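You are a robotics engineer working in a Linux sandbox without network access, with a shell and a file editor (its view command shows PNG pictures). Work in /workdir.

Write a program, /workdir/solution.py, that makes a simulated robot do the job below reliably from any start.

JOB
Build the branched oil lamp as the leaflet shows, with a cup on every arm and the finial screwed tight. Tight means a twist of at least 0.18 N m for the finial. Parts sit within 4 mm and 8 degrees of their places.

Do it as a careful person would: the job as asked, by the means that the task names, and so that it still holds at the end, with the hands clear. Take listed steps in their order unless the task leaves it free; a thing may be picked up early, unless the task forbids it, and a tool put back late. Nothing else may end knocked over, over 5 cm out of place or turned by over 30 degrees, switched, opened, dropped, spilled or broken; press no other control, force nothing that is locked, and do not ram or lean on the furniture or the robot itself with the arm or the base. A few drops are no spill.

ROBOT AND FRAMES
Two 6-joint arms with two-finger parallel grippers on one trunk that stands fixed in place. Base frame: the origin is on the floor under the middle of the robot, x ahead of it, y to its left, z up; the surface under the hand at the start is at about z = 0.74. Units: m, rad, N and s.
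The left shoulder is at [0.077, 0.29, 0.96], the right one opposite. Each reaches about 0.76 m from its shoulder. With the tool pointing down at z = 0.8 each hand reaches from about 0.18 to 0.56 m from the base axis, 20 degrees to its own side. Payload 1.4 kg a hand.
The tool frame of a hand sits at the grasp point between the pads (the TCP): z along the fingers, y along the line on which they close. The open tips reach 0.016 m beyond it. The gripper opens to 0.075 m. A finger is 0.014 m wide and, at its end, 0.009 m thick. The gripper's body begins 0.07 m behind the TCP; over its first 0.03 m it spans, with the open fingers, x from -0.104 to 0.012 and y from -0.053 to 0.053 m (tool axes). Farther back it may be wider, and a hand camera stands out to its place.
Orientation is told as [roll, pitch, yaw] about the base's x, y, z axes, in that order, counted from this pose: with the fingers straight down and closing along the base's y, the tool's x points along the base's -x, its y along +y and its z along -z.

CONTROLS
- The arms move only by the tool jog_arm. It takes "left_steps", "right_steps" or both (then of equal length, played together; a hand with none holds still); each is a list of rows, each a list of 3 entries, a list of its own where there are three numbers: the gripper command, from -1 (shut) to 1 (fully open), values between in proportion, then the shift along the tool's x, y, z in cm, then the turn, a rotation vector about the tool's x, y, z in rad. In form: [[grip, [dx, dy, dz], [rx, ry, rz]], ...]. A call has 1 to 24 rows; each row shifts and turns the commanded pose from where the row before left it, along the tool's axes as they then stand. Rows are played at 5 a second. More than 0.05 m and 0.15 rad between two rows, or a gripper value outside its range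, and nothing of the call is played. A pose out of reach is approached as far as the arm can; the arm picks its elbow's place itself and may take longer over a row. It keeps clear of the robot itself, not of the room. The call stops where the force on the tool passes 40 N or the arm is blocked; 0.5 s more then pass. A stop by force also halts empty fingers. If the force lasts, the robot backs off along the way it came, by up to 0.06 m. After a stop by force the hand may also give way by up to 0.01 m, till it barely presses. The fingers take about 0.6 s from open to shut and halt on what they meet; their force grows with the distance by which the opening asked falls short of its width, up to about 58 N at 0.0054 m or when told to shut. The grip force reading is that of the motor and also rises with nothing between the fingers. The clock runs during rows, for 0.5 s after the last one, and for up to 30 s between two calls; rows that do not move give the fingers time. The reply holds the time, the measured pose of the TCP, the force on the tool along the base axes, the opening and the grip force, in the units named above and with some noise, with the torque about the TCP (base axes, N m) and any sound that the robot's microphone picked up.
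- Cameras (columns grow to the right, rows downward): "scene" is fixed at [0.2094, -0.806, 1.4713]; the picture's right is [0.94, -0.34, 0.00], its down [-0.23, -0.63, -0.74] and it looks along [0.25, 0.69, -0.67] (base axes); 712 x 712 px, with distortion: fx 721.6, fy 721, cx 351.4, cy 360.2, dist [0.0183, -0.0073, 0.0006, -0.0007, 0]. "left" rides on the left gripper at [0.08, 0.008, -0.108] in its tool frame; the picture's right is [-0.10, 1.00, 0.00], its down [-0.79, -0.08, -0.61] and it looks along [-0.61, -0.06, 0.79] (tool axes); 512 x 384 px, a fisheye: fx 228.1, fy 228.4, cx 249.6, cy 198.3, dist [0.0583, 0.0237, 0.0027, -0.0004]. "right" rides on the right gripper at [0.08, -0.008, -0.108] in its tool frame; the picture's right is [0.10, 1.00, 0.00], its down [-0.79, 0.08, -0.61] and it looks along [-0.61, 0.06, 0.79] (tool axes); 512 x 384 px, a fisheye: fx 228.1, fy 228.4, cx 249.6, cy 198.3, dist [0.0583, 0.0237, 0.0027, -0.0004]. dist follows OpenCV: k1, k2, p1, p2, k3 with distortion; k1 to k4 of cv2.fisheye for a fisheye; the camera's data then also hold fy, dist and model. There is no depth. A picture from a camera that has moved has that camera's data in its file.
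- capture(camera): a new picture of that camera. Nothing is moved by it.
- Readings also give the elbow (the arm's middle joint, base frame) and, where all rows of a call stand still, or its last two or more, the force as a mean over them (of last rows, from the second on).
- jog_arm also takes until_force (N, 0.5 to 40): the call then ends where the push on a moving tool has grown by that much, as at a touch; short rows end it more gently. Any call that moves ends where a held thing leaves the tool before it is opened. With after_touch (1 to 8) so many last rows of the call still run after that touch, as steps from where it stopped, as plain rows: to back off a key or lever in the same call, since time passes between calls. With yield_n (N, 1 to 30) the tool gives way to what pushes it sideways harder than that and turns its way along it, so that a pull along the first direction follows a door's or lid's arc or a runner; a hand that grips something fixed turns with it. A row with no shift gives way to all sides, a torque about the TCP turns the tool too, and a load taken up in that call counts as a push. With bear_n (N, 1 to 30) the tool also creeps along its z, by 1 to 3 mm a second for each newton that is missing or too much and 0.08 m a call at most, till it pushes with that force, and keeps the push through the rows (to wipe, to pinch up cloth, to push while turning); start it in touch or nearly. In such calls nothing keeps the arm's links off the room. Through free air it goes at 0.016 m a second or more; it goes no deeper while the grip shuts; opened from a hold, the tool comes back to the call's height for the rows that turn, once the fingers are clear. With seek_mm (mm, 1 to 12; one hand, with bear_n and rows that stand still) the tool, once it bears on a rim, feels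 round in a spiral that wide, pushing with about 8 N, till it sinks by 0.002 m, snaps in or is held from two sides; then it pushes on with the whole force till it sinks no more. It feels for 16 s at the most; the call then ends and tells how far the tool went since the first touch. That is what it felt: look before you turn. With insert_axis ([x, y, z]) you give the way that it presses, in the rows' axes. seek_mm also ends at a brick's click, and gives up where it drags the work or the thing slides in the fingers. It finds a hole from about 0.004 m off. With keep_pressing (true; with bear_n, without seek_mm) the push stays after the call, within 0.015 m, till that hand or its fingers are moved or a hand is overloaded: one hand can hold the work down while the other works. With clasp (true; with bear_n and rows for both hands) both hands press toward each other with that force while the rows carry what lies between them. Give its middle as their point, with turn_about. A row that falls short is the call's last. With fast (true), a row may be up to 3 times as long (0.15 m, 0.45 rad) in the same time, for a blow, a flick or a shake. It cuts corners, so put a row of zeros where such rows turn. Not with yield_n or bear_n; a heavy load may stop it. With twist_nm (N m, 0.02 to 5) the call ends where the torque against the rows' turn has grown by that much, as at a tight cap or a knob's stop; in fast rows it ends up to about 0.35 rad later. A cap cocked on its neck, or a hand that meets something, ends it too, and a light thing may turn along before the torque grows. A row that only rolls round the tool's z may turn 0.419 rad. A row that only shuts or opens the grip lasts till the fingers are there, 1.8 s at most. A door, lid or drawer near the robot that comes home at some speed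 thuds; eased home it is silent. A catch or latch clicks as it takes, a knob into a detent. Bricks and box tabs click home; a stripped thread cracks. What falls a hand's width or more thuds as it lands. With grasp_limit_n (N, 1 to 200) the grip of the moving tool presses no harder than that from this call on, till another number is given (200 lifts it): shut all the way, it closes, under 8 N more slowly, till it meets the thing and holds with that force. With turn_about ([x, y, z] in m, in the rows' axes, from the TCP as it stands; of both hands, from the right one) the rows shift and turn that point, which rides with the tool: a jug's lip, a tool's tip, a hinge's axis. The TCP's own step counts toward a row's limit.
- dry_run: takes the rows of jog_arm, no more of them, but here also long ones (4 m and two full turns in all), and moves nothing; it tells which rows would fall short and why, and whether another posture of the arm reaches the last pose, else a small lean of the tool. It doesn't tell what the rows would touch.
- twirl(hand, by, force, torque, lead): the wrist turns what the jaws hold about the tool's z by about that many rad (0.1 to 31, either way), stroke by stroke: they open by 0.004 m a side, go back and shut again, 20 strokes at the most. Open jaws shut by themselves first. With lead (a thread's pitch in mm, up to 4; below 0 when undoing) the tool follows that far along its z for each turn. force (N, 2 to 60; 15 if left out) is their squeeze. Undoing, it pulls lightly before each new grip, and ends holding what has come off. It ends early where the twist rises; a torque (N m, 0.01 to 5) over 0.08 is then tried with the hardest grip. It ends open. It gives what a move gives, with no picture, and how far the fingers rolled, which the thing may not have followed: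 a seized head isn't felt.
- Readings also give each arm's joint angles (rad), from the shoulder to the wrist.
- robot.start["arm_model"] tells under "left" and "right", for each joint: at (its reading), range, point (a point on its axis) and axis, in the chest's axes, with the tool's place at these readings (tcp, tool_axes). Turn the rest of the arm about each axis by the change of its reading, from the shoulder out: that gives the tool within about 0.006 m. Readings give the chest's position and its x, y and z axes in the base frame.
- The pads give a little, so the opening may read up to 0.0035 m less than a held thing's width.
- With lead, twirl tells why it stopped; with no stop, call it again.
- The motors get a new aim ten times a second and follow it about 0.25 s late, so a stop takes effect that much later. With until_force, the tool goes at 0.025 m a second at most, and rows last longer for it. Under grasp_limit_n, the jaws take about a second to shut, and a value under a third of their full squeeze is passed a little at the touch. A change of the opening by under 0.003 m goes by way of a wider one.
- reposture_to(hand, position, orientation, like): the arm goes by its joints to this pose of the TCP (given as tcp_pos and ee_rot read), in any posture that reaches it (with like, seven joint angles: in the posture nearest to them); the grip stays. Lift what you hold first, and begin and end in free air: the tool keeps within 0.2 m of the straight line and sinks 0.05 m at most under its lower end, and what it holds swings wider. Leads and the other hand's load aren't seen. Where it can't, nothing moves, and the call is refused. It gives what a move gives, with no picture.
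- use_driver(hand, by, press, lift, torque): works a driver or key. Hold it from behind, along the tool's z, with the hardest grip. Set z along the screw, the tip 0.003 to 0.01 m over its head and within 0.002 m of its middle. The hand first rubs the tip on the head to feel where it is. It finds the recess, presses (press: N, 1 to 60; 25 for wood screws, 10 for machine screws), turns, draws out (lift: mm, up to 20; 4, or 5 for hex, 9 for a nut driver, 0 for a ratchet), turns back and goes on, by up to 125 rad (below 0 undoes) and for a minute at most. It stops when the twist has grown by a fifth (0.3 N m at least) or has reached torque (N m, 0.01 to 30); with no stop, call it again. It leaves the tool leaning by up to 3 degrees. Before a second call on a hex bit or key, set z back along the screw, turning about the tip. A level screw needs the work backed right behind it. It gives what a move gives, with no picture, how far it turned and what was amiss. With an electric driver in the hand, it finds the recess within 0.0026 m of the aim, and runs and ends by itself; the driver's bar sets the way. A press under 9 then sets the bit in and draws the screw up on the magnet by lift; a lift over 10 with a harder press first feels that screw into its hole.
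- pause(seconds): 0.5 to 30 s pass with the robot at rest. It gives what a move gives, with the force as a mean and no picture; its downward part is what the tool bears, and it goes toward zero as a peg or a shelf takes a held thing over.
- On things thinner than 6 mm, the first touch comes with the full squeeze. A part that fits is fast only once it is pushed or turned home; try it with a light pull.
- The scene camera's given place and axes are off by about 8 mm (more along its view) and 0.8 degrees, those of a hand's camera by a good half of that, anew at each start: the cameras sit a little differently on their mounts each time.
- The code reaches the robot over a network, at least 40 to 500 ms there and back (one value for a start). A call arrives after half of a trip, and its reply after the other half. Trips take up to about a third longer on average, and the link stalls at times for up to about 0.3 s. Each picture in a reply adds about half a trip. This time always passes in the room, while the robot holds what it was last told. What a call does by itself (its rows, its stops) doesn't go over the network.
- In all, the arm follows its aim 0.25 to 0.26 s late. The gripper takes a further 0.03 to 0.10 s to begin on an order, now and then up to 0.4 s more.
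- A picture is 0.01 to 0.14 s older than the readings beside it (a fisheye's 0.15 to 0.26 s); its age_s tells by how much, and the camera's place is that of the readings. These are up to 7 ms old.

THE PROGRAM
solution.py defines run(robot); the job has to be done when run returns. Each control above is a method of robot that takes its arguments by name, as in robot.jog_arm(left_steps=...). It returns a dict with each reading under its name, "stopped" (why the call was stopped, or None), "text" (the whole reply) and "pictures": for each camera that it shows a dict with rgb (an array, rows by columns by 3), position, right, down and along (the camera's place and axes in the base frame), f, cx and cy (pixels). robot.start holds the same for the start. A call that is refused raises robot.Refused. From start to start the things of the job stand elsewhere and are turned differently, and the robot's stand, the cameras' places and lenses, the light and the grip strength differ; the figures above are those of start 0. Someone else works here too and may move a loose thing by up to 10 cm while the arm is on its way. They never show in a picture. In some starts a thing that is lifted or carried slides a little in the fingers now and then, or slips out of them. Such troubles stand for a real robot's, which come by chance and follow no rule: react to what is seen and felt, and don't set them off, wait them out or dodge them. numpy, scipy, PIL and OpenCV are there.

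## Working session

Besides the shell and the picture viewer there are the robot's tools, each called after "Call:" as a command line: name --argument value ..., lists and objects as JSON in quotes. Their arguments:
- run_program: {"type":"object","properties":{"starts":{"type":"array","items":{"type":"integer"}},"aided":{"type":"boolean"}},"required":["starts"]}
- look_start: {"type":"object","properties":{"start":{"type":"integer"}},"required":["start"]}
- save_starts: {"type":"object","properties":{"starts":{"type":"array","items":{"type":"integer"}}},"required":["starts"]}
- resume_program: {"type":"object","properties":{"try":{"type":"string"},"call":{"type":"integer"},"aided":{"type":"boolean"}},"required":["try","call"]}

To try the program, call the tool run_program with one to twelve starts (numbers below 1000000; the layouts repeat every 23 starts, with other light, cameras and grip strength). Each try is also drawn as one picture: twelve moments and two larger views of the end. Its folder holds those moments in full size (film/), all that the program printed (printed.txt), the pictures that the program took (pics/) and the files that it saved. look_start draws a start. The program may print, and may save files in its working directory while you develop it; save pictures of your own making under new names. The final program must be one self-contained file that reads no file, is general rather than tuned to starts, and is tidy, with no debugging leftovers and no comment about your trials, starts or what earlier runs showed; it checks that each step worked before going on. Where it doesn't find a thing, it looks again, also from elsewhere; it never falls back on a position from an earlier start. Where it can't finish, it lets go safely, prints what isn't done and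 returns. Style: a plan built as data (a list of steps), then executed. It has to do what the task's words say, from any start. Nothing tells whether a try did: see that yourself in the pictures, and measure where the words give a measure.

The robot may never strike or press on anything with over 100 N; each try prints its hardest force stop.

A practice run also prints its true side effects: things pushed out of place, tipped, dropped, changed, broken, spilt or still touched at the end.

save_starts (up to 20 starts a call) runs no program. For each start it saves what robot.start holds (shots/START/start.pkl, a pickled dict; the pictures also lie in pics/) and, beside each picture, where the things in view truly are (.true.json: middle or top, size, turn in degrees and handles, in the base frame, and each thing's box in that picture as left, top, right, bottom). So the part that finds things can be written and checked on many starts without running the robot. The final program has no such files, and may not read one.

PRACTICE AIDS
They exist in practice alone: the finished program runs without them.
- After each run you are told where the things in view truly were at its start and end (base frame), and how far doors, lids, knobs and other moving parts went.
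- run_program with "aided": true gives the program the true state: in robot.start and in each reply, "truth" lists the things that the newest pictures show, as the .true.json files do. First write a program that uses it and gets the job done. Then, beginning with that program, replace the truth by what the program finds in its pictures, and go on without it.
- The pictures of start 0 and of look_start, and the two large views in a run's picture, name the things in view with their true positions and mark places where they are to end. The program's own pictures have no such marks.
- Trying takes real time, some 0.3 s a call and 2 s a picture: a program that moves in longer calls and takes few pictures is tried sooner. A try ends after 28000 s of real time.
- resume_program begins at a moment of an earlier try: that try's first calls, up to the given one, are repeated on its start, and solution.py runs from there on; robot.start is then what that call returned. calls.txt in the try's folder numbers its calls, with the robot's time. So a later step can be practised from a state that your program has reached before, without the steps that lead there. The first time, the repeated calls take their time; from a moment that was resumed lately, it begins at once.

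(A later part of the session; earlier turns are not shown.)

```bash
cd /workdir; cat src/hand.py src/eyes.py src/bench.py
```

```text
# ---------------------------------------------------------------- moving a hand

class Trouble(Exception):
    """A step did not work out."""


class Hand:
    """One arm with its gripper and camera: its readings, its command, and its ways of moving."""
    OPEN = 0.075
    LEVER = np.array([0.4, 0.45, 0.35, 0.28, 0.2, 0.12])      # how far the hand moves for a turn of each joint
    FRICTION = np.radians([0.12, 0.32, 0.3, 0.35, 0.28, 0.2])

    def __init__(self, robot, side):
        self.robot, self.side, self.linkage = robot, side, Linkage(side)
        self.q, self.way, self.offset = None, np.zeros(6), np.eye(4)
        self.opening, self.guests, self.other, self.bias = self.OPEN, [], None, np.zeros(6)
        self.lens, self.view, self.rng = Lens(robot.start['pictures'][side]), None, np.random.default_rng(0)
        self.note(robot.start)
        self.command = self.reading

    def note(self, reply):
        turn = Rotation.from_euler('xyz', reply[self.side + '_ee_rot']).as_matrix()
        self.reading = pose(turn @ DOWN, reply[self.side + '_tcp_pos'])
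        q = inverse(self.side, self.reading)[0]
        if self.q is not None:
            self.way = np.clip(self.way + (q - self.q) / 0.002, -1, 1)
        self.q, self.width = q, reply[self.side + '_width']
        self.force = np.array(reply.get(self.side + '_mean force', reply[self.side + '_contact_force']), float)

    def call(self, control, **arguments):
        reply = getattr(self.robot, control)(**arguments)
        self.note(reply)
        self.other.note(reply)
        return reply

    @property
    def tool(self):
        """Where the tool truly is."""
        return self.offset @ self.linkage.tool(self.q, self.way)

    def joints(self, tool):
        return self.linkage.joints(inv(self.offset) @ tool, self.way)

    def rough_joints(self, tool):
        """Joint angles without the small bends, and their room: quick for many poses."""
        q, room = inverse(self.side, inv(self.offset @ self.linkage.base(self.linkage.numbers)) @ tool)
        q = q - self.linkage.numbers[:6]
        return q, np.minimum(room + 0.03, np.minimum(q - Q_LOW, Q_HIGH - q).min(-1))

    def solids(self, q=None, width=None):
        frames = [self.offset @ f for f in self.linkage.frames(self.q if q is None else q, self.way)]
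        return whole_arm(self.side, frames, self.width if width is None else width)

    @property
    def place(self):
        """Where the camera truly is."""
        return self.tool @ self.linkage.mount

    @property
    def chain(self):
        return [(self.view, False)]

    def trust(self, view):
        """Corrects the hand's place by that of its newest picture."""
        self.offset = view.at @ inv(self.linkage.tool(view.q, view.way) @ self.linkage.mount)

    @property
    def load(self):
        return self.guests[0] if self.guests else None

    @property
    def grasp(self):
        """The tool's pose on what it holds."""
        return inv(self.linkage.mount @ self.load.at)

    def bulk(self, q=None, width=None):
        """The solids of the arm and of what it holds."""
        solids, back = self.solids(q, width), inv(self.tool)
        return solids + [(thing.shape, solids[4][1] @ back @ thing.place) for load in self.guests for thing in load.family]

    def room(self, obstacles, q, enough=Obstacles.AMPLE):
        return obstacles.room(self.bulk(q), enough)

    def play(self, aims, rest=0, **options):
        """Plays commanded poses as rows; tells why they were cut short, if they were."""
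        aims = list(aims) + [aims[-1] if len(aims) else self.command] * rest
        grip = float(np.clip(2 * self.opening / self.OPEN - 1, -1, 1))
        for first in range(0, len(aims), 24):
            batch = [self.command] + aims[first:first + 24]
            moves = [untwist(inv(a) @ b) for a, b in zip(batch, batch[1:])]
            rows = [[grip, (100 * m[:3]).tolist(), m[3:].tolist()] for m in moves]
            self.reply = self.call('jog_arm', **{self.side + '_steps': rows}, **options)
            stop = self.reply['stopped'] or ('out of reach' in self.reply['text'] and 'out of reach')
            self.command = self.reading if stop else batch[-1]
            if stop:
                return stop
        return None

    def aims(self, corners, pace=0.04):
        """Commanded poses along straight lines between joint angles, in steps that a row allows."""
        aims, last = [], self.command
        for a, b in zip([inverse(self.side, self.command)[0]] + list(corners), corners):
            n = 1
            while True:
                leg = forward(self.side, a + np.linspace(0, 1, n + 1)[1:, None] * (b - a))
                worst = max(max(d / pace, t / 0.14) for d, t in map(gap, [last] + list(leg), leg))
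                if worst <= 1:
                    break
                n = max(n + 1, int(n * worst))
            aims, last = aims + list(leg), leg[-1]
        return aims

    def route(self, goal, obstacles, margin=0.012):
        """Joint angles, one after the other, that lead freely to the goal; None if there are none."""
        rng, ends = self.rng, np.array([self.q, goal])
        tools, slack = forward(self.side, ends), np.minimum(self.room(obstacles, ends) - 0.002, margin)
        away = [moved(T, d) for T in tools for d in (0.05 * EZ, 0.12 * EZ, 0.2 * EZ, -0.07 * T[:3, 2])]
        lifted, reach = inverse(self.side, np.array(away))
        drawn = ends[rng.integers(0, 2, 90)] + rng.normal(0, 0.3, (90, 6)) * (1, 0.6, 0.6, 1, 1, 1) - (0, 0.2, 0.2, 0, 0, 0)
        nodes = np.clip(np.vstack([lifted[reach > -0.4], drawn]), Q_LOW + 0.15, Q_HIGH - 0.15)
        nodes[:, 2] = np.maximum(nodes[:, 2], 0.6)
        nodes = np.vstack([ends, nodes])
        cost = np.linalg.norm((nodes[:, None] - nodes) * self.LEVER, axis=-1) + 0.03
        checked = set()
        for attempt in range(150):
            if attempt == 1:
                cramped = 2 + np.nonzero(self.room(obstacles, nodes[2:], margin) < margin)[0]
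                cost[cramped], cost[:, cramped] = 0, 0
            before, path = dijkstra(cost, indices=0, return_predecessors=True)[1], [1]
            while path[0] > 0:
                path.insert(0, before[path[0]])
            if path[0] < 0:
                return None
            for a, b in zip(path, path[1:]):
                if (a, b) not in checked:
                    s = steps(cost[a, b], 0.012)
                    q = nodes[a] + s[:, None] * (nodes[b] - nodes[a])
                    need = (slack + 0.2 * np.linalg.norm((q[:, None] - ends) * self.LEVER, axis=-1) - 0.003).min(1)
                    if (self.room(obstacles, q, margin) < np.minimum(need, margin)).any():
                        cost[a, b] = cost[b, a] = 0
                        break
                    checked.add((a, b))
            else:
                return nodes[path[1:]]
        return None

    def travel(self, goal, obstacles):
        """Goes through free air to these joint angles; tells whether it got there."""
        for _ in range(3):
            route = self.route(goal, obstacles)
            if route is None:
                return False
            aims = self.aims([q for q in route for _ in range(2)])
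            stop = self.play(aims, rest=1)
            self.offset = np.eye(4)
            if not stop:
                lag = self.q + self.FRICTION * self.way - goal
                self.command = forward(self.side, goal + lag * np.clip(np.abs(lag) / 0.02, 0.2, 1))
                self.learn_bias()
                return True
        return False

    def learn_bias(self):
        """Notes by how much, friction apart, the joints rest off their command in free air."""
        self.bias = inverse(self.side, self.command)[0] - self.q - self.FRICTION * self.way

    def glide(self, tool, pace=0.015, rest=1, **options):
        """Moves the tool straight to a true pose, making up for the joints' friction."""
        start, q, way, corners = self.tool, self.q, self.way, []
        distance, angle = gap(start, tool)
        n = max(pieces(distance, pace), pieces(angle, 0.1))
        for s in np.arange(1, n + 1) / n:
            goal, room = self.joints(between(start, tool, s))
            if room < -0.25:
                return 'out of reach'
            q, way = goal, np.clip(way + (goal - q) / 0.002, -1, 1)
            corners.append(goal + self.bias + self.FRICTION * way)
        return self.play(self.aims(corners), rest, **options)

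    def settle(self, tool, within=0.0007, tries=4, pace=0.015):
        """Glides through free air to a pose, and corrects till the readings agree; tells what stopped it, if anything."""
        for _ in range(tries):
            stop = self.glide(tool, pace)
            if stop:
                return stop
            self.learn_bias()
            distance, angle = gap(self.tool, tool)
            if distance < within and angle < 12 * within:
                break
        return None

    def grip(self, opening, **options):
        self.opening = min(opening, self.OPEN)
        return self.play([], rest=2, **options)


# ---------------------------------------------------------------- looking

SURVEY = np.radians([[52, -3, 99, 60, 109, 72], [-3, 8, 101, 50, 109, 82], [-20, 10, 95, 56, 103, 105],
                     [28, 9, 88, 57, 85, -11], [24, 7, 92, 51, 69, -79], [10, -9, 112, 37, 60, -103],
                     [-18, 1, 110, 47, 61, -103], [-26, 10, 115, 36, 101, -106], [-53, -3, 116, 64, 73, -59],
                     [-46, 7, 112, 37, 67, -87], [-28, -5, 112, 53, 59, -44], [-36, 8, 119, 29, 71, -28]])
PARKED = np.radians([-50, -10, 100, 65, 90, 0])


class Eyes:
    """Takes pictures with the hands' cameras and tells where they were taken from."""

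    def __init__(self, robot, hands):
        self.robot, self.hands, self.map = robot, hands, None

    def capture(self, hand):
        picture = self.robot.capture(camera=hand.side)['pictures'][hand.side]
        view = View(picture, hand.lens, hand.place, hand.side)
        view.q, view.way, hand.view = hand.q, hand.way, view
        own = hand.solids()
        covered = np.zeros(view.hidden.shape, np.uint8)
        for shape, at in own[:6] + own[8:] + hand.other.solids():
            X = apply(inv(view.at) @ at, shape.skin)
            X = X[X[:, 2] > 0.15 * np.linalg.norm(X, axis=1)]
            if len(X) > 2:
                cv2.fillConvexPoly(covered, cv2.convexHull(view.lens.project(X).round().astype(np.int32)), 1)
        view.hidden = cv2.dilate(covered, np.ones((7, 7), np.uint8)) > 0
        return view

    def chart(self, views):
        """Makes the table's map from first pictures, and learns from them how the arms truly stand."""
        placed = [max(views[:4], key=lambda v: v.table().sum())]
        self.map = TableMap(placed)
        for lap in range(4):
            before = len(placed)
            for view in views + views:
                if view not in placed and self.map.locate(view, wide=True):
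                    self.map.add(view)
                    placed.append(view)
            if len(placed) < 4 or (lap > 1 and len(placed) == before):
                break
            self.map.adjust(placed)
            for hand in self.hands:
                hand.linkage.sightings = [v for v in placed if v.side == hand.side]
            calibrate([hand.linkage for hand in self.hands if hand.linkage.sightings])
            placed = [v for hand in self.hands for v in hand.linkage.believable()]
            self.map = TableMap(placed)
            for hand in self.hands:
                for view in views:
                    if view.side == hand.side and view not in placed:
                        view.at = hand.linkage.tool(view.q, view.way) @ hand.linkage.mount
        if any(len(hand.linkage.sightings) < 5 for hand in self.hands):
            raise Trouble('the pictures of the table do not fit together')
        for view in placed:
            view.information = spread(0.4, 0.08)
        for hand in self.hands:
            hand.linkage.sightings = []
        return placed

    def look(self, hand):
        """A new picture; where the table tells its place, the hand's place is corrected too."""
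        view = self.capture(hand)
        view.information = spread(1.5, 0.3)
        if self.map.locate(view):
            hand.trust(view)
        return view

    def viewpoint(self, hand, target, obstacles, blockers, distance, liking, radius=0.03):
        """Joint angles from which the hand's camera sees the target freely, from a direction that is liked."""
        rng, n = hand.rng, 6000
        q = rng.uniform(Q_LOW + 0.15, Q_HIGH - 0.15, (n, 6))
        q[:, :3], q[:, 3] = (0, 0, 1.5), rng.uniform(-1.0, 2.1, n)
        heading = np.arctan2(*(target - shoulder(hand.side))[1::-1])
        q[:, 0] = -SIGN[hand.side] * heading + rng.uniform(-0.6, 0.6, n)
        cameras = forward(hand.side, q) @ hand.linkage.mount
        span = distance * (1 + 0.9 * rng.random(n) ** 2)
        rim = np.minimum(radius / span * 228, 70)
        pixels = np.c_[rng.uniform(150, 350, n), rng.uniform(12 + rim, 160 - rim)]
        toward = -np.einsum('nij,nj->ni', cameras[:, :3, :3], hand.lens.rays(pixels))
        cameras[:, :3, 3] = target + span[:, None] * toward
        q, reach = hand.linkage.joints(cameras @ inv(hand.linkage.mount))
        cost = np.log(span / distance) - liking(toward) + 0.5 * np.linalg.norm((q - hand.q) * hand.LEVER, axis=1)
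        order = np.nonzero((reach > 0.12) & (cameras[:, 2, 3] > TABLE + 0.035))[0]
        probes = target + np.vstack([np.zeros(3), 0.3 * radius * np.eye(3), -0.3 * radius * np.eye(3)[:2]])
        for k in order[np.argsort(cost[order])][:250]:
            if any(shape.hides(apply(inv(at), probes), apply(inv(at), cameras[k, :3, 3])).any() for shape, at in blockers):
                continue
            if hand.room(obstacles, q[k:k + 1], enough=0.016)[0] >= 0.016:
                yield q[k]


# ---------------------------------------------------------------- what is known of the table

UNSEEN = np.vstack([box((250, 650), (-300, 200), (950, 958), 0.02).skin, box((200, 700), 1600, (810, 815), 0.03).skin,
                    box((0, 400), 1600, (0, 5), 0.03).placed(pose(spin(1, -1.08), (0.64, 0, 0.76))).skin])


class Bench:
    """The hands, the things on the table, and what stands in the way."""
    LOW, HIGH = np.array([0.12, -0.8, TABLE - 0.0325]), np.array([0.8, 0.8, TABLE + 0.07])

    def __init__(self, robot):
        self.hands = [Hand(robot, side) for side in SIDES]
        self.hands[0].other, self.hands[1].other = self.hands[::-1]
        self.eyes, self.things, self.rng = Eyes(robot, self.hands), [], np.random.default_rng(0)
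        self.fixed = Obstacles((UNSEEN, 0))

    def of_kind(self, kind):
        return [thing for thing in self.things if thing.kind == kind]

    def solids(self, without=()):
        return [thing.solid for thing in self.things if thing not in without]

    def obstacles(self, without=()):
        return self.fixed + Obstacles((skin_of(self.solids(without)), 0), (TRUNK, 0.015))

    def around(self, hand):
        """All that a hand has to keep clear of."""
        carried = hand.load.family if hand.load else ()
        return self.obstacles(carried) + Obstacles((skin_of(hand.other.solids()), 0.015))

    def go(self, hand, q):
        """Brings a hand to these joint angles through free air; the other hand makes way if it has to."""
        if not hand.travel(q, self.around(hand)):
            self.park(hand.other)
            if not hand.travel(q, self.around(hand)):
                raise Trouble(f'the {hand.side} hand finds no way')

    def park(self, hand):
        if np.abs(hand.q - PARKED).max() > 0.1:
            hand.travel(PARKED, self.around(hand))

    def survey(self):
        """Looks all over the table, and finds the parts."""
        views = []
        for hand in self.hands:
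            self.park(hand.other)
            views += [self.eyes.capture(hand) for q in SURVEY if hand.travel(q, self.around(hand))]
        self.park(self.hands[-1])
        views = self.eyes.chart(views)
        self.clutter = Clutter(views)
        self.things = Search(views, [], self.clutter).run(self.LOW, self.HIGH, COUNTS)
        for thing in self.things:
            self.clutter.erase(*thing.solid)
        self.fixed = Obstacles((self.clutter.cloud(), 0.002))
        for foot in self.of_kind('foot'):
            self.things.append(Thing('rod', foot.at))
            self.things[-1].put(foot, foot.at, spread(0.2, 0.1))

    def refit(self, things, views, reaches=(5, 3, 2)):
        """Fits things to new pictures; gives each thing's sightings."""
        seen = {}
        for thing in things:
            for link, _ in thing.chain:
                link.information = getattr(link, 'doubt', link.information)
            others = self.solids([thing])
            seen[thing] = [Sighting(view, thing.shape, [(view, True)] + thing.chain,
                                    in_the_way(others, view, thing.middle, thing.shape.radius), thing.kind != 'rod')
                           for view in views]
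        fit([s for sightings in seen.values() for s in sightings], reaches)
        for hand in self.hands:
            if hand.view in views and (hand.view.q == hand.q).all():
                hand.trust(hand.view)
        return seen

    def watch(self, hand, target, liking, distance=0.13, radius=0.03, avoid=Obstacles()):
        """Brings a hand's camera to where it sees a point from a direction that is liked; tells whether it did."""
        obstacles = self.around(hand) + avoid
        blockers = [(shape, at) for shape, at in self.solids() + hand.other.solids() + self.clutter.rack
                    if shape.depth(apply(inv(at), target)) > 0.012]
        for q, _ in zip(self.eyes.viewpoint(hand, target, obstacles, blockers, distance, liking, radius), range(3)):
            if hand.travel(q, obstacles):
                return True
        return False
```

```bash
cd /workdir; cat src/grasp.py src/plan.py src/skills.py
```

```text
# ---------------------------------------------------------------- ways to hold the parts

def pinch(centre, axis, width, about=None, firm=True):
    """A line (mm) along which the fingers can close on a part, and an axis about which that line may be turned.

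    A firm pinch holds the part well enough to mount it."""
    return np.array(centre) / 1000, unit(axis), width / 1000, about, firm


def arm_pinches(reach):
    pinches, bends = [pinch((0, 0, 8), EY, 11.2)] * 4, np.insert(arm_bends(reach), 1, 0, 1)
    for a, b in zip(bends[:3], bends[1:]):
        for s in (0.35, 0.5, 0.65):
            pinches.append(pinch(a + s * (b - a), EY, 6.9, unit(b - a), False))
    return pinches + [pinch((reach - 2, 0, 17.8), EZ, 28.3, firm=False), pinch((0, 0, -0.3), EZ, 30.8, firm=False),
                      pinch((0, 0, -9), EX, 7, firm=False), pinch((reach, 0, 23.5), EX, 18.8, firm=False)] * 2


PINCHES = {
    'foot': [pinch((0, 0, z), axis, 8) for z in (160, 175, 188) for axis in (EX, EY)],
    'dish': [pinch((0, 0, 16), EY, 24, EZ)],
    'short baluster': [pinch((0, 0, 15), EY, 35.8, EZ), pinch((0, 0, 15), EZ, 30, firm=False)],
    'tall baluster': [pinch((0, 0, 30), EY, 26.8, EZ)] * 2 + [pinch((0, 0, 30), EZ, 60, firm=False)],
    'cross hub': [pinch((0, 0, 10), axis, 58.2) for axis in (EX, EY)] * 2
    + [pinch(21 * side, EZ, 18, firm=False) for side in (EX, EY, -EX, -EY)],
    'straight hub': [pinch((0, 0, 10), EY, 22.2), pinch((0, 0, 10), EX, 58.2)] * 2
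    + [pinch((x, 0, 9), EY, 22.2, firm=False) for x in (-19, 19)],
    'long arm': arm_pinches(85),
    'short arm': arm_pinches(48.6),
    'cup': [pinch((0, 0, 24), EY, 40.6, EZ)] * 3 + [pinch((0, 0, 1), EY, 19, EZ, False)],
    'bowl': [pinch((0, 0, 33), EY, 53, EZ)] * 3 + [pinch((0, 0, 2), EY, 24.6, EZ, False)],
    'finial': [pinch((0, 0, 7), EY, 27.4, EZ)] * 3 + [pinch((0, 0, 24.2), EY, 22.2, EZ, False)],
}


class Grasps:
    """A stack of tool poses on a part, in the part's axes.

    Each has the part's width there, how wide the fingers come, how far beyond the TCP they pinch, and a cost."""

    def __init__(self, tools, width, opening, depth, cost):
        self.tools, self.width, self.opening, self.depth, self.cost = tools, width, opening, depth, cost

    def __len__(self):
        return len(self.width)

    def __getitem__(self, index):
        return Grasps(*(np.asarray(column)[index] for column in vars(self).values()))

    def repeated(self, count):
        return self[None][np.zeros(count, int)]

    @property
    def pinch(self):
        """The point of the part between the pads."""
        return self.tools[..., :3, 3] + self.tools[..., :3, 2] * np.asarray(self.depth)[..., None]

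    def pivoted(self, angle):
        """The grasps after the tool has turned about the line along which the fingers close."""
        R = self.tools[..., :3, :3] @ spin(1, angle)
        tools = pose(R, self.pinch - R[..., 2] * np.asarray(self.depth)[..., None])
        return Grasps(tools, self.width, self.opening, self.depth, self.cost)

    @classmethod
    def drawn(cls, kind, rng, firm, place=None, count=40000):
        """Grasps at random on the firm pinches of a part, or on all; given its place, such as clear the table."""
        pinches, columns = [p for p in PINCHES[kind] if p[4] or not firm], []
        n, up = count // len(pinches), EZ if place is None else place[2, :3]
        for centre, axis, width, about, _ in pinches:
            y = np.outer(rng.choice((-1, 1), 5 * n), axis)
            if about is not None:
                y = Rotation.from_rotvec(np.outer(rng.uniform(0, 2 * np.pi, 5 * n), about)).apply(y)
            y = y[np.argsort(np.abs(y @ up))[:n]]
            z = unit(np.cross(y, rng.normal(size=(n, 3)) + 1.2 * np.cross(y, up)))
            if kind == 'finial' and firm:
                z = np.tile(-EZ, (n, 1))
            x, depth, spare = np.cross(y, z), rng.uniform(-0.004, 0.012, n), rng.choice((0.006, 0.01, 0.016), n)
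            if place is not None:
                above = apply(place, centre)[2] - TABLE - 0.007 * np.abs(x @ up) - ((width + spare) / 2 + 0.009) * np.abs(y @ up)
                depth = np.maximum(depth, 0.016 - (above - rng.uniform(0.0007, 0.003, n)) / np.maximum(-z @ up, 1e-3))
            cost = 5000 * (depth - 0.002) ** 2 + 0.003 / spare + 0.6 * firm * np.arccos(np.clip(-z[:, 2], -1, 1)) ** 2
            tools = pose(np.stack([x, y, z], -1), centre - depth[:, None] * z)
            columns.append((tools, np.full(n, width), np.minimum(width + spare, Hand.OPEN), depth, cost))
        grasps = cls(*map(np.concatenate, zip(*columns)))
        return grasps[grasps.depth < 0.0135]

    def as_held(self, hand):
        """This grasp, as it has turned out in the hand."""
        return Grasps(hand.grasp, self.width, self.opening, apply(inv(hand.grasp), self.pinch)[2], 0.0)


def drawn_back(tool, distance):
    return tool @ shift(z=-distance)


# ---------------------------------------------------------------- where the parts belong

ROD_TOP = 0.218
HEIGHTS = {'dish': 0.024, 'short baluster': 0.046, 'cross hub': 0.076, 'tall baluster': 0.094,
           'straight hub': 0.154, 'bowl': 0.172, 'finial': 0.2086}
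HUBS = {'long arm': ('cross hub', 4), 'short arm': ('straight hub', 2)}
REACH = {'long arm': 0.085, 'short arm': 0.0486}


def turns(n):
    return pose(spin(2, np.arange(n) * 2 * np.pi / n))


def lead(kind):
    """How far above its seat a part first meets its host."""
    return ROD_TOP - HEIGHTS[kind] if kind in HEIGHTS else 0.0157 if kind in HUBS else 0.0075


def hover(kind):
    """How far above its host a part is brought through free air."""
    return 0.009 if kind == 'finial' else 0.025


def free_seats(bench, kind):
    """The hosts that have room for a part, and the poses that it may take on them."""
    lamp = bench.of_kind('foot')[0].family
    if kind in HEIGHTS:
        return [(lamp[1], shift(z=HEIGHTS[kind]) @ turn) for turn in turns(4 if 'hub' in kind else 72)]
    if kind in HUBS:
        hub = next(thing for thing in lamp if thing.kind == HUBS[kind][0])
        seats = turns(HUBS[kind][1]) @ shift(x=SOCKET / 1000, z=0.018)
        return [(hub, seat) for seat in seats if all(gap(seat, arm.at)[0] > 0.012 for arm in hub.guests)]
    return [(arm, shift(x=REACH[arm.kind], z=0.0245) @ turn) for arm in lamp if arm.kind in HUBS and not arm.guests
            for turn in turns(72)]


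# ---------------------------------------------------------------- choosing grasps

SLACK = 0.007                       # how much wider than a part the fingers open to let it go
STANDOFF = 0.06                     # how far before a grasp the careful moves begin


class Stop:
    """Tool poses, one for each candidate of a plan, where a hand has to stand clear of obstacles.

    Obstacles without a table are given in a part's axes, and only the gripper counts against them."""
    LEAST, ENOUGH = 0.002, 0.008

    def __init__(self, hand, tools, width, obstacles):
        self.hand, self.tools, self.width, self.obstacles = hand, tools, np.minimum(width, Hand.OPEN), obstacles

    def strain(self, index):
        """How awkward the poses are for the arm; infinite where it can't stand."""
        if not self.obstacles.table:
            return 0.0
        tools = self.tools[index]
        q, room = self.hand.rough_joints(tools)
        lowest = (tools[:, 2, :3] @ CORNERS.T).min(1) + tools[:, 2, 3] - np.abs(tools[:, 2, 1]) * self.width[index] / 2
        return np.where((room > 0.08) & (lowest > TABLE), 0.03 / np.maximum(room - 0.04, 0.04)
                        + 0.1 * np.abs(q[:, 4] - np.pi / 2), np.inf)

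    def room(self, index):
        hand, tools, width = self.hand, self.tools[index], self.width[index]
        solids = hand.solids(hand.joints(tools)[0], width) if self.obstacles.table else gripper(hand.side, tools, width)
        return self.obstacles.room(solids, self.ENOUGH, self.LEAST)


def sift(cost, stops, wanted=10, patience=4000):
    """The candidates that pass all stops, the best first, and their costs."""
    index = np.nonzero(np.isfinite(cost))[0]
    cost = cost[index]
    for stop in stops:
        cost = cost + stop.strain(index) / np.sqrt(len(stops))
        index, cost = index[np.isfinite(cost)], cost[np.isfinite(cost)]
    room, tried = np.zeros(len(index)), np.arange(min(patience, len(index)))
    ranks = np.argsort(cost)[tried + ((tried / patience) ** 2 * (len(index) - len(tried))).astype(int)]
    for batch in np.split(ranks, [50, 150, 300, 600, 1000, 1500, 2200, 3000]):
        room[batch] = Stop.ENOUGH
        for stop in stops:
            batch = batch[room[batch] > Stop.LEAST]
            if len(batch):
                room[batch] = np.minimum(room[batch], stop.room(index[batch]))
        if (room > Stop.LEAST).sum() >= 3 * wanted or (room > 0.005).sum() >= wanted:
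            break
    cost = cost + 0.0025 / np.maximum(room, 1e-6)
    passed = np.nonzero(room > Stop.LEAST)[0]
    passed = passed[np.argsort(cost[passed])]
    return index[passed], cost[passed]


class Snug(Stop):
    """The fingers on a part, or drawn back from it: they may come as close as they like, but must not touch."""

    def __init__(self, hand, thing, grasps, back=0.0):
        skin = apply(inv(thing.place), skin_of([member.solid for member in thing.family]))
        super().__init__(hand, drawn_back(grasps.tools, back), grasps.width + (SLACK - 0.002 if back else 0.002),
                         Obstacles((skin, 0), table=False))

    def room(self, index):
        solids = gripper(self.hand.side, self.tools[index], self.width[index])
        return np.where(self.obstacles.room(solids, 0.001, 0.0) > 0, self.ENOUGH, 0.0)


def taking(bench, hand, thing, grasps):
    """The stops of a hand that takes a part from where it is."""
    tools, obstacles = thing.place @ grasps.tools, bench.obstacles()
    return [Stop(hand, drawn_back(tools, back), grasps.opening, obstacles) for back in (0, STANDOFF, 0.025)] + [
        Snug(hand, thing, grasps), Stop(hand, moved(tools, 0.04 * EZ), grasps.width, bench.obstacles(thing.family))]


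class Mount:
    """How parts get mounted: with which grasps, on which seats, and let go how far above them.

    Once a part is on the rod, the hand may pivot about its pads, so that the rod passes the gripper's body."""
    PIVOT_HEIGHT = 0.16

    def __init__(self, hand, kind, grasps, hosts, seats, drop, pivot):
        self.hand, self.kind, self.grasps, self.hosts, self.seats = hand, kind, grasps, hosts, seats
        self.drop, self.pivot, self.cost = drop, pivot, grasps.cost + 25 * drop + 0.4 * (pivot != 0) + 0.3 * np.abs(pivot)

    def __getitem__(self, k):
        return Mount(self.hand, self.kind, self.grasps[k], self.hosts[k], self.seats[k], self.drop[k], self.pivot[k])

    @classmethod
    def drawn(cls, bench, hand, kind, grasps):
        hosts, seats = map(np.array, zip(*free_seats(bench, kind)))
        rng, n, low = bench.rng, len(grasps), HEIGHTS.get(kind, 1) < 0.1
        which = rng.integers(0, len(seats), n)
        drop = low * np.maximum(rng.uniform(-0.03, 0.04, n), 0)
        lean = np.arctan2(-grasps.tools[:, 2, 0], -grasps.tools[:, 2, 2])
        pivot = low * (rng.random(n) < 0.7) * (lean - rng.uniform(0.98, 1.25, n))
        return cls(hand, kind, grasps, hosts[which], seats[which], drop, pivot)

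    def stops(self, thing, obstacles):
        places = {host: host.place for host in set(self.hosts)}
        seats, hand, grasps = np.reshape([places[host] for host in self.hosts], (-1, 4, 4)) @ self.seats, self.hand, self.grasps
        after = grasps.pivoted(self.pivot)
        turning = np.maximum(self.PIVOT_HEIGHT - HEIGHTS.get(self.kind, 1) - grasps.pinch[:, 2], self.drop)

        def stop(grasps, height, back=0.0, slack=0.0):
            tools = drawn_back(moved(seats, np.multiply.outer(height, EZ)) @ grasps.tools, back)
            return Stop(hand, tools, grasps.width + slack, obstacles)

        return [stop(after, self.drop, slack=SLACK), stop(grasps, lead(self.kind) + hover(self.kind)), stop(grasps, turning),
                stop(after, turning), stop(after, (turning + self.drop) / 2), stop(after, self.drop, 0.02, SLACK),
                stop(after, self.drop, 0.045, SLACK)] + [Snug(hand, thing, after, back) for back in (0, 0.012, 0.024)]


def plan_mounts(bench, hand, thing, grasps, stops=(), wanted=10):
    """Ways to mount a part with some of these grasps, which also pass some more stops; the best first."""
    mounts = Mount.drawn(bench, hand, thing.kind, grasps)
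    index, mounts.cost = sift(mounts.cost, mounts.stops(thing, bench.obstacles([thing])) + list(stops), wanted)
    return [(cost, mounts[k]) for k, cost in zip(index, mounts.cost)]


def plan_direct(bench, hand, thing):
    """Ways for one hand to pick a part up and mount it."""
    grasps = Grasps.drawn(thing.kind, bench.rng, True, thing.place)
    return plan_mounts(bench, hand, thing, grasps, taking(bench, hand, thing, grasps))


class Laden(Stop):
    """A stop at which what the hand carries has to be clear of the obstacles too."""

    def __init__(self, hand, thing, places, grasps, obstacles):
        super().__init__(hand, places @ grasps.tools, grasps.width, obstacles)
        self.places, self.cargo = places, [(member.shape, inv(thing.place) @ member.place) for member in thing.family]

    def room(self, index):
        cargo = [(shape, self.places[index] @ at) for shape, at in self.cargo]
        return np.minimum(super().room(index), self.obstacles.room(cargo, self.ENOUGH + 0.004, self.LEAST) - 0.004)


def carried(start, ends, height, s):
    """Where a thing is at some share of its level way from one place to another, at a height."""
    turn = ends[..., :3, :3] @ start[:3, :3].T
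    p = start[:3, 3] + s * (ends[..., :3, 3] - start[:3, 3])
    p[..., 2] = height
    return pose(spin(2, s * np.arctan2(turn[..., 1, 0], turn[..., 0, 0])) @ start[:3, :3], p)


def plan_shifts(bench, hand, thing, places, cost, wanted=10):
    """Ways for a hand to carry a thing to one of many places on the table: cost, grasp, place and height of the way."""
    rng, n, obstacles = bench.rng, len(places), bench.obstacles(thing.family)
    if thing.host is hand:
        grasps, stops = hand.holding.repeated(n), []
    else:
        grasps = Grasps.drawn(thing.kind, rng, 'arm' not in thing.kind and thing.place[2, 2] > 0.9, thing.place)
        grasps = grasps[rng.integers(0, len(grasps), n)]
        stops = taking(bench, hand, thing, grasps)
    lift = rng.uniform(0.02, 0.11, n)
    height, tools = places[:, 2, 3] + lift, places @ grasps.tools
    stops += [Stop(hand, drawn_back(tools, back), grasps.width + SLACK, obstacles) for back in (0, 0.045)]
    stops += [Laden(hand, thing, moved(places, 0.012 * EZ), grasps, obstacles)]
    stops += [Laden(hand, thing, carried(thing.place, places, height, s), grasps, obstacles) for s in (0.5, 0.25, 0.75, 0, 1)]
    index, cost = sift(cost + grasps.cost + 2 * lift, stops, wanted)
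    return [(c, grasps[k], places[k], height[k]) for k, c in zip(index, cost)]


def table_places(bench, thing, count=40000):
    """Places on the table for a thing, turned at random from how it lies now."""
    rng, (top, at) = bench.rng, bench.clutter.top
    middles = np.c_[rng.uniform(0.2, 0.6, count), rng.uniform(-0.35, 0.35, count), np.full(count, TABLE - 0.02)]
    middles = middles[(np.abs(apply(inv(at), middles))[:, :2] < top.skin[:, :2].max(0) - thing.shape.radius).all(1)]
    R = spin(2, rng.uniform(-np.pi, np.pi, len(middles))) @ thing.place[:3, :3]
    p = middles - R @ thing.shape.middle
    p[:, 2] = TABLE - (thing.shape.skin @ thing.place[2, :3]).min()
    return pose(R, p)


def plan_passes(bench, giver, thing, gives, stops, takes):
    """Ways to pass a part from hand to hand in the air: cost, the giver's grasp, the taker's, and the part's place."""
    passes = []
    for take in takes:
        bulk = [solid for back in (0, 0.015, 0.03, STANDOFF) for width in (take.width, take.opening)
                for solid in gripper(giver.other.side, drawn_back(take.tools, back), width)]
        near = Obstacles((skin_of(bulk), 0.001), table=False)
        apart = [Stop(giver, drawn_back(gives.tools, back), gives.width + SLACK, near) for back in (0, 0.015, 0.04)]
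        for k, cost in list(zip(*sift(gives.cost, apart[:1] + stops + apart[1:], 4)))[:2]:
            passes += [(cost + extra, gives[k], take, place) for extra, place in meeting(bench, giver, thing, gives[k], take)]
        if passes:
            break
    return sorted(passes, key=lambda entry: entry[0])


def meeting(bench, giver, thing, give, take, n=12000):
    """The best place, with its cost, at which both hands can hold a part at once; if there is one."""
    rng, taker, obstacles = bench.rng, giver.other, bench.obstacles([thing])
    R, middles = Rotation.random(n, rng).as_matrix(), rng.uniform((0.25, -0.15, 0.05), (0.48, 0.15, 0.22), (n, 3))
    places = pose(R, middles + TABLE * EZ - R @ thing.shape.middle)
    stops = [Stop(hand, drawn_back(places @ grasp.tools, back), np.full(n, grasp.opening), obstacles)
             for hand, grasp, back in ((taker, take, 0), (giver, give, 0.05), (taker, take, STANDOFF))]
    stops.append(Laden(giver, thing, places, give.repeated(n), obstacles))
    for k, cost in zip(*sift(4 * middles[:, 2], stops, 5)):
        q = {hand: hand.joints(places[k] @ grasp.tools)[0] for hand, grasp in ((giver, give), (taker, take))}
        if all(Obstacles((skin_of(hand.solids(q[hand])), 0), table=False).room(hand.other.solids(q[hand.other][None])[8:])[0] > 0.02
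               for hand in q):
            return [(cost, places[k])]
    return []


# ---------------------------------------------------------------- taking and mounting parts

FIRM, LIGHT = 25, 6                 # grip forces


def find_rod(bench):
    """Looks at the rod from two sides to learn which way its faces stand."""
    foot, rod = bench.of_kind('foot')[0].family[:2]
    top, views = apply(rod.place, 0.175 * EZ), []
    hand = min(bench.hands, key=lambda hand: np.linalg.norm(shoulder(hand.side) - top))
    toward = unit((shoulder(hand.side) - top) * (1, 1, 0))
    for angle in (-0.6, 0.0, 0.6):
        liked = unit(spin(2, angle) @ toward + 0.4 * EZ)
        if bench.watch(hand, top, lambda directions: 6 * directions @ liked, 0.11):
            views.append(bench.eyes.look(hand))
    tries, start = [], foot.at
    for yaw in np.radians(np.arange(0, 90, 15)):
        foot.at, rod.at, foot.information, rod.information = start @ pose(spin(2, yaw)), np.eye(4), spread((2, 2, 0.2), (0.1, 0.1, 10)), rod.doubt
        sightings = sightings_of(rod, views, bench.solids([rod]))
        fit(sightings)
        tries.append((sum(s.support for s in sightings), foot.at, rod.at))
    _, foot.at, rod.at = max(tries, key=lambda entry: entry[0])


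def take_hold(hand, thing, grasp):
    """Shuts the fingers, and makes the thing the hand's own."""
    pinch = apply(inv(hand.tool) @ thing.place, grasp.pinch)
    place = moved(thing.place, -pinch[1] * hand.tool[:3, 1])
    hand.grip(0.0, grasp_limit_n=FIRM)
    if not -0.005 < hand.width - grasp.width < 0.003:
        raise Trouble(f'the fingers did not close on the {thing.kind} as they should')
    thing.put(hand, place, spread((1.5, 0.7, 1.5), (1, 3, 1), inv(hand.tool) @ place))


def pick(bench, hand, thing, grasp):
    hand.grip(grasp.width + SPARE)
    bench.go(hand, hand.joints(drawn_back(thing.place @ grasp.tools, STANDOFF))[0])
    for back in (0.022, 0.0):
        bench.refit([thing], [bench.eyes.look(hand)])
        hand.settle(drawn_back(thing.place @ grasp.tools, back))
    take_hold(hand, thing, grasp)
    hand.glide(moved(hand.tool, 0.04 * EZ))
    bench.refit([thing], [bench.eyes.look(hand)], (8, 5, 3, 2))


def across(hand, target, rise=0.3):
    """A liking for low lines of sight that cross that of a hand's camera."""
    own = unit((hand.place[:3, 3] - target) * (1, 1, 0))
    return lambda directions: -2.5 * (directions @ own) ** 2 - 4 * (directions[:, 2] - rise) ** 2


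def line_up(bench, way):
    """Brings a held part just over its seat, by what both hands' cameras show."""
    hand, host, thing = way.hand, way.hosts, way.hand.load

    def aim(height):
        return moved(host.place @ way.seats, height * EZ) @ hand.grasp

    top = lead(thing.kind)
    bench.go(hand, hand.joints(aim(top + hover(thing.kind)))[0])
    mouth = apply(moved(host.place @ way.seats, top * EZ), -0.0157 * EZ * (thing.kind in HUBS))
    path = skin_of([solid for height in (top, way.drop) for solid in hand.bulk(hand.joints(aim(height))[0])])
    watching = bench.watch(hand.other, mouth + 0.008 * EZ, across(hand, mouth), 0.11, avoid=Obstacles((path, 0.02)))
    for height in (0.008, 0.003, 0.003):
        views = [bench.eyes.look(h) for h in (hand, hand.other)[:1 + watching]]
        bench.refit([thing, host], views)
        log('  off', untwist(inv(host.place @ way.seats) @ thing.place) * U - [0, 0, top * 1000, 0, 0, 0])
        hand.settle(aim(top + height), 0.0004)
    return aim
```

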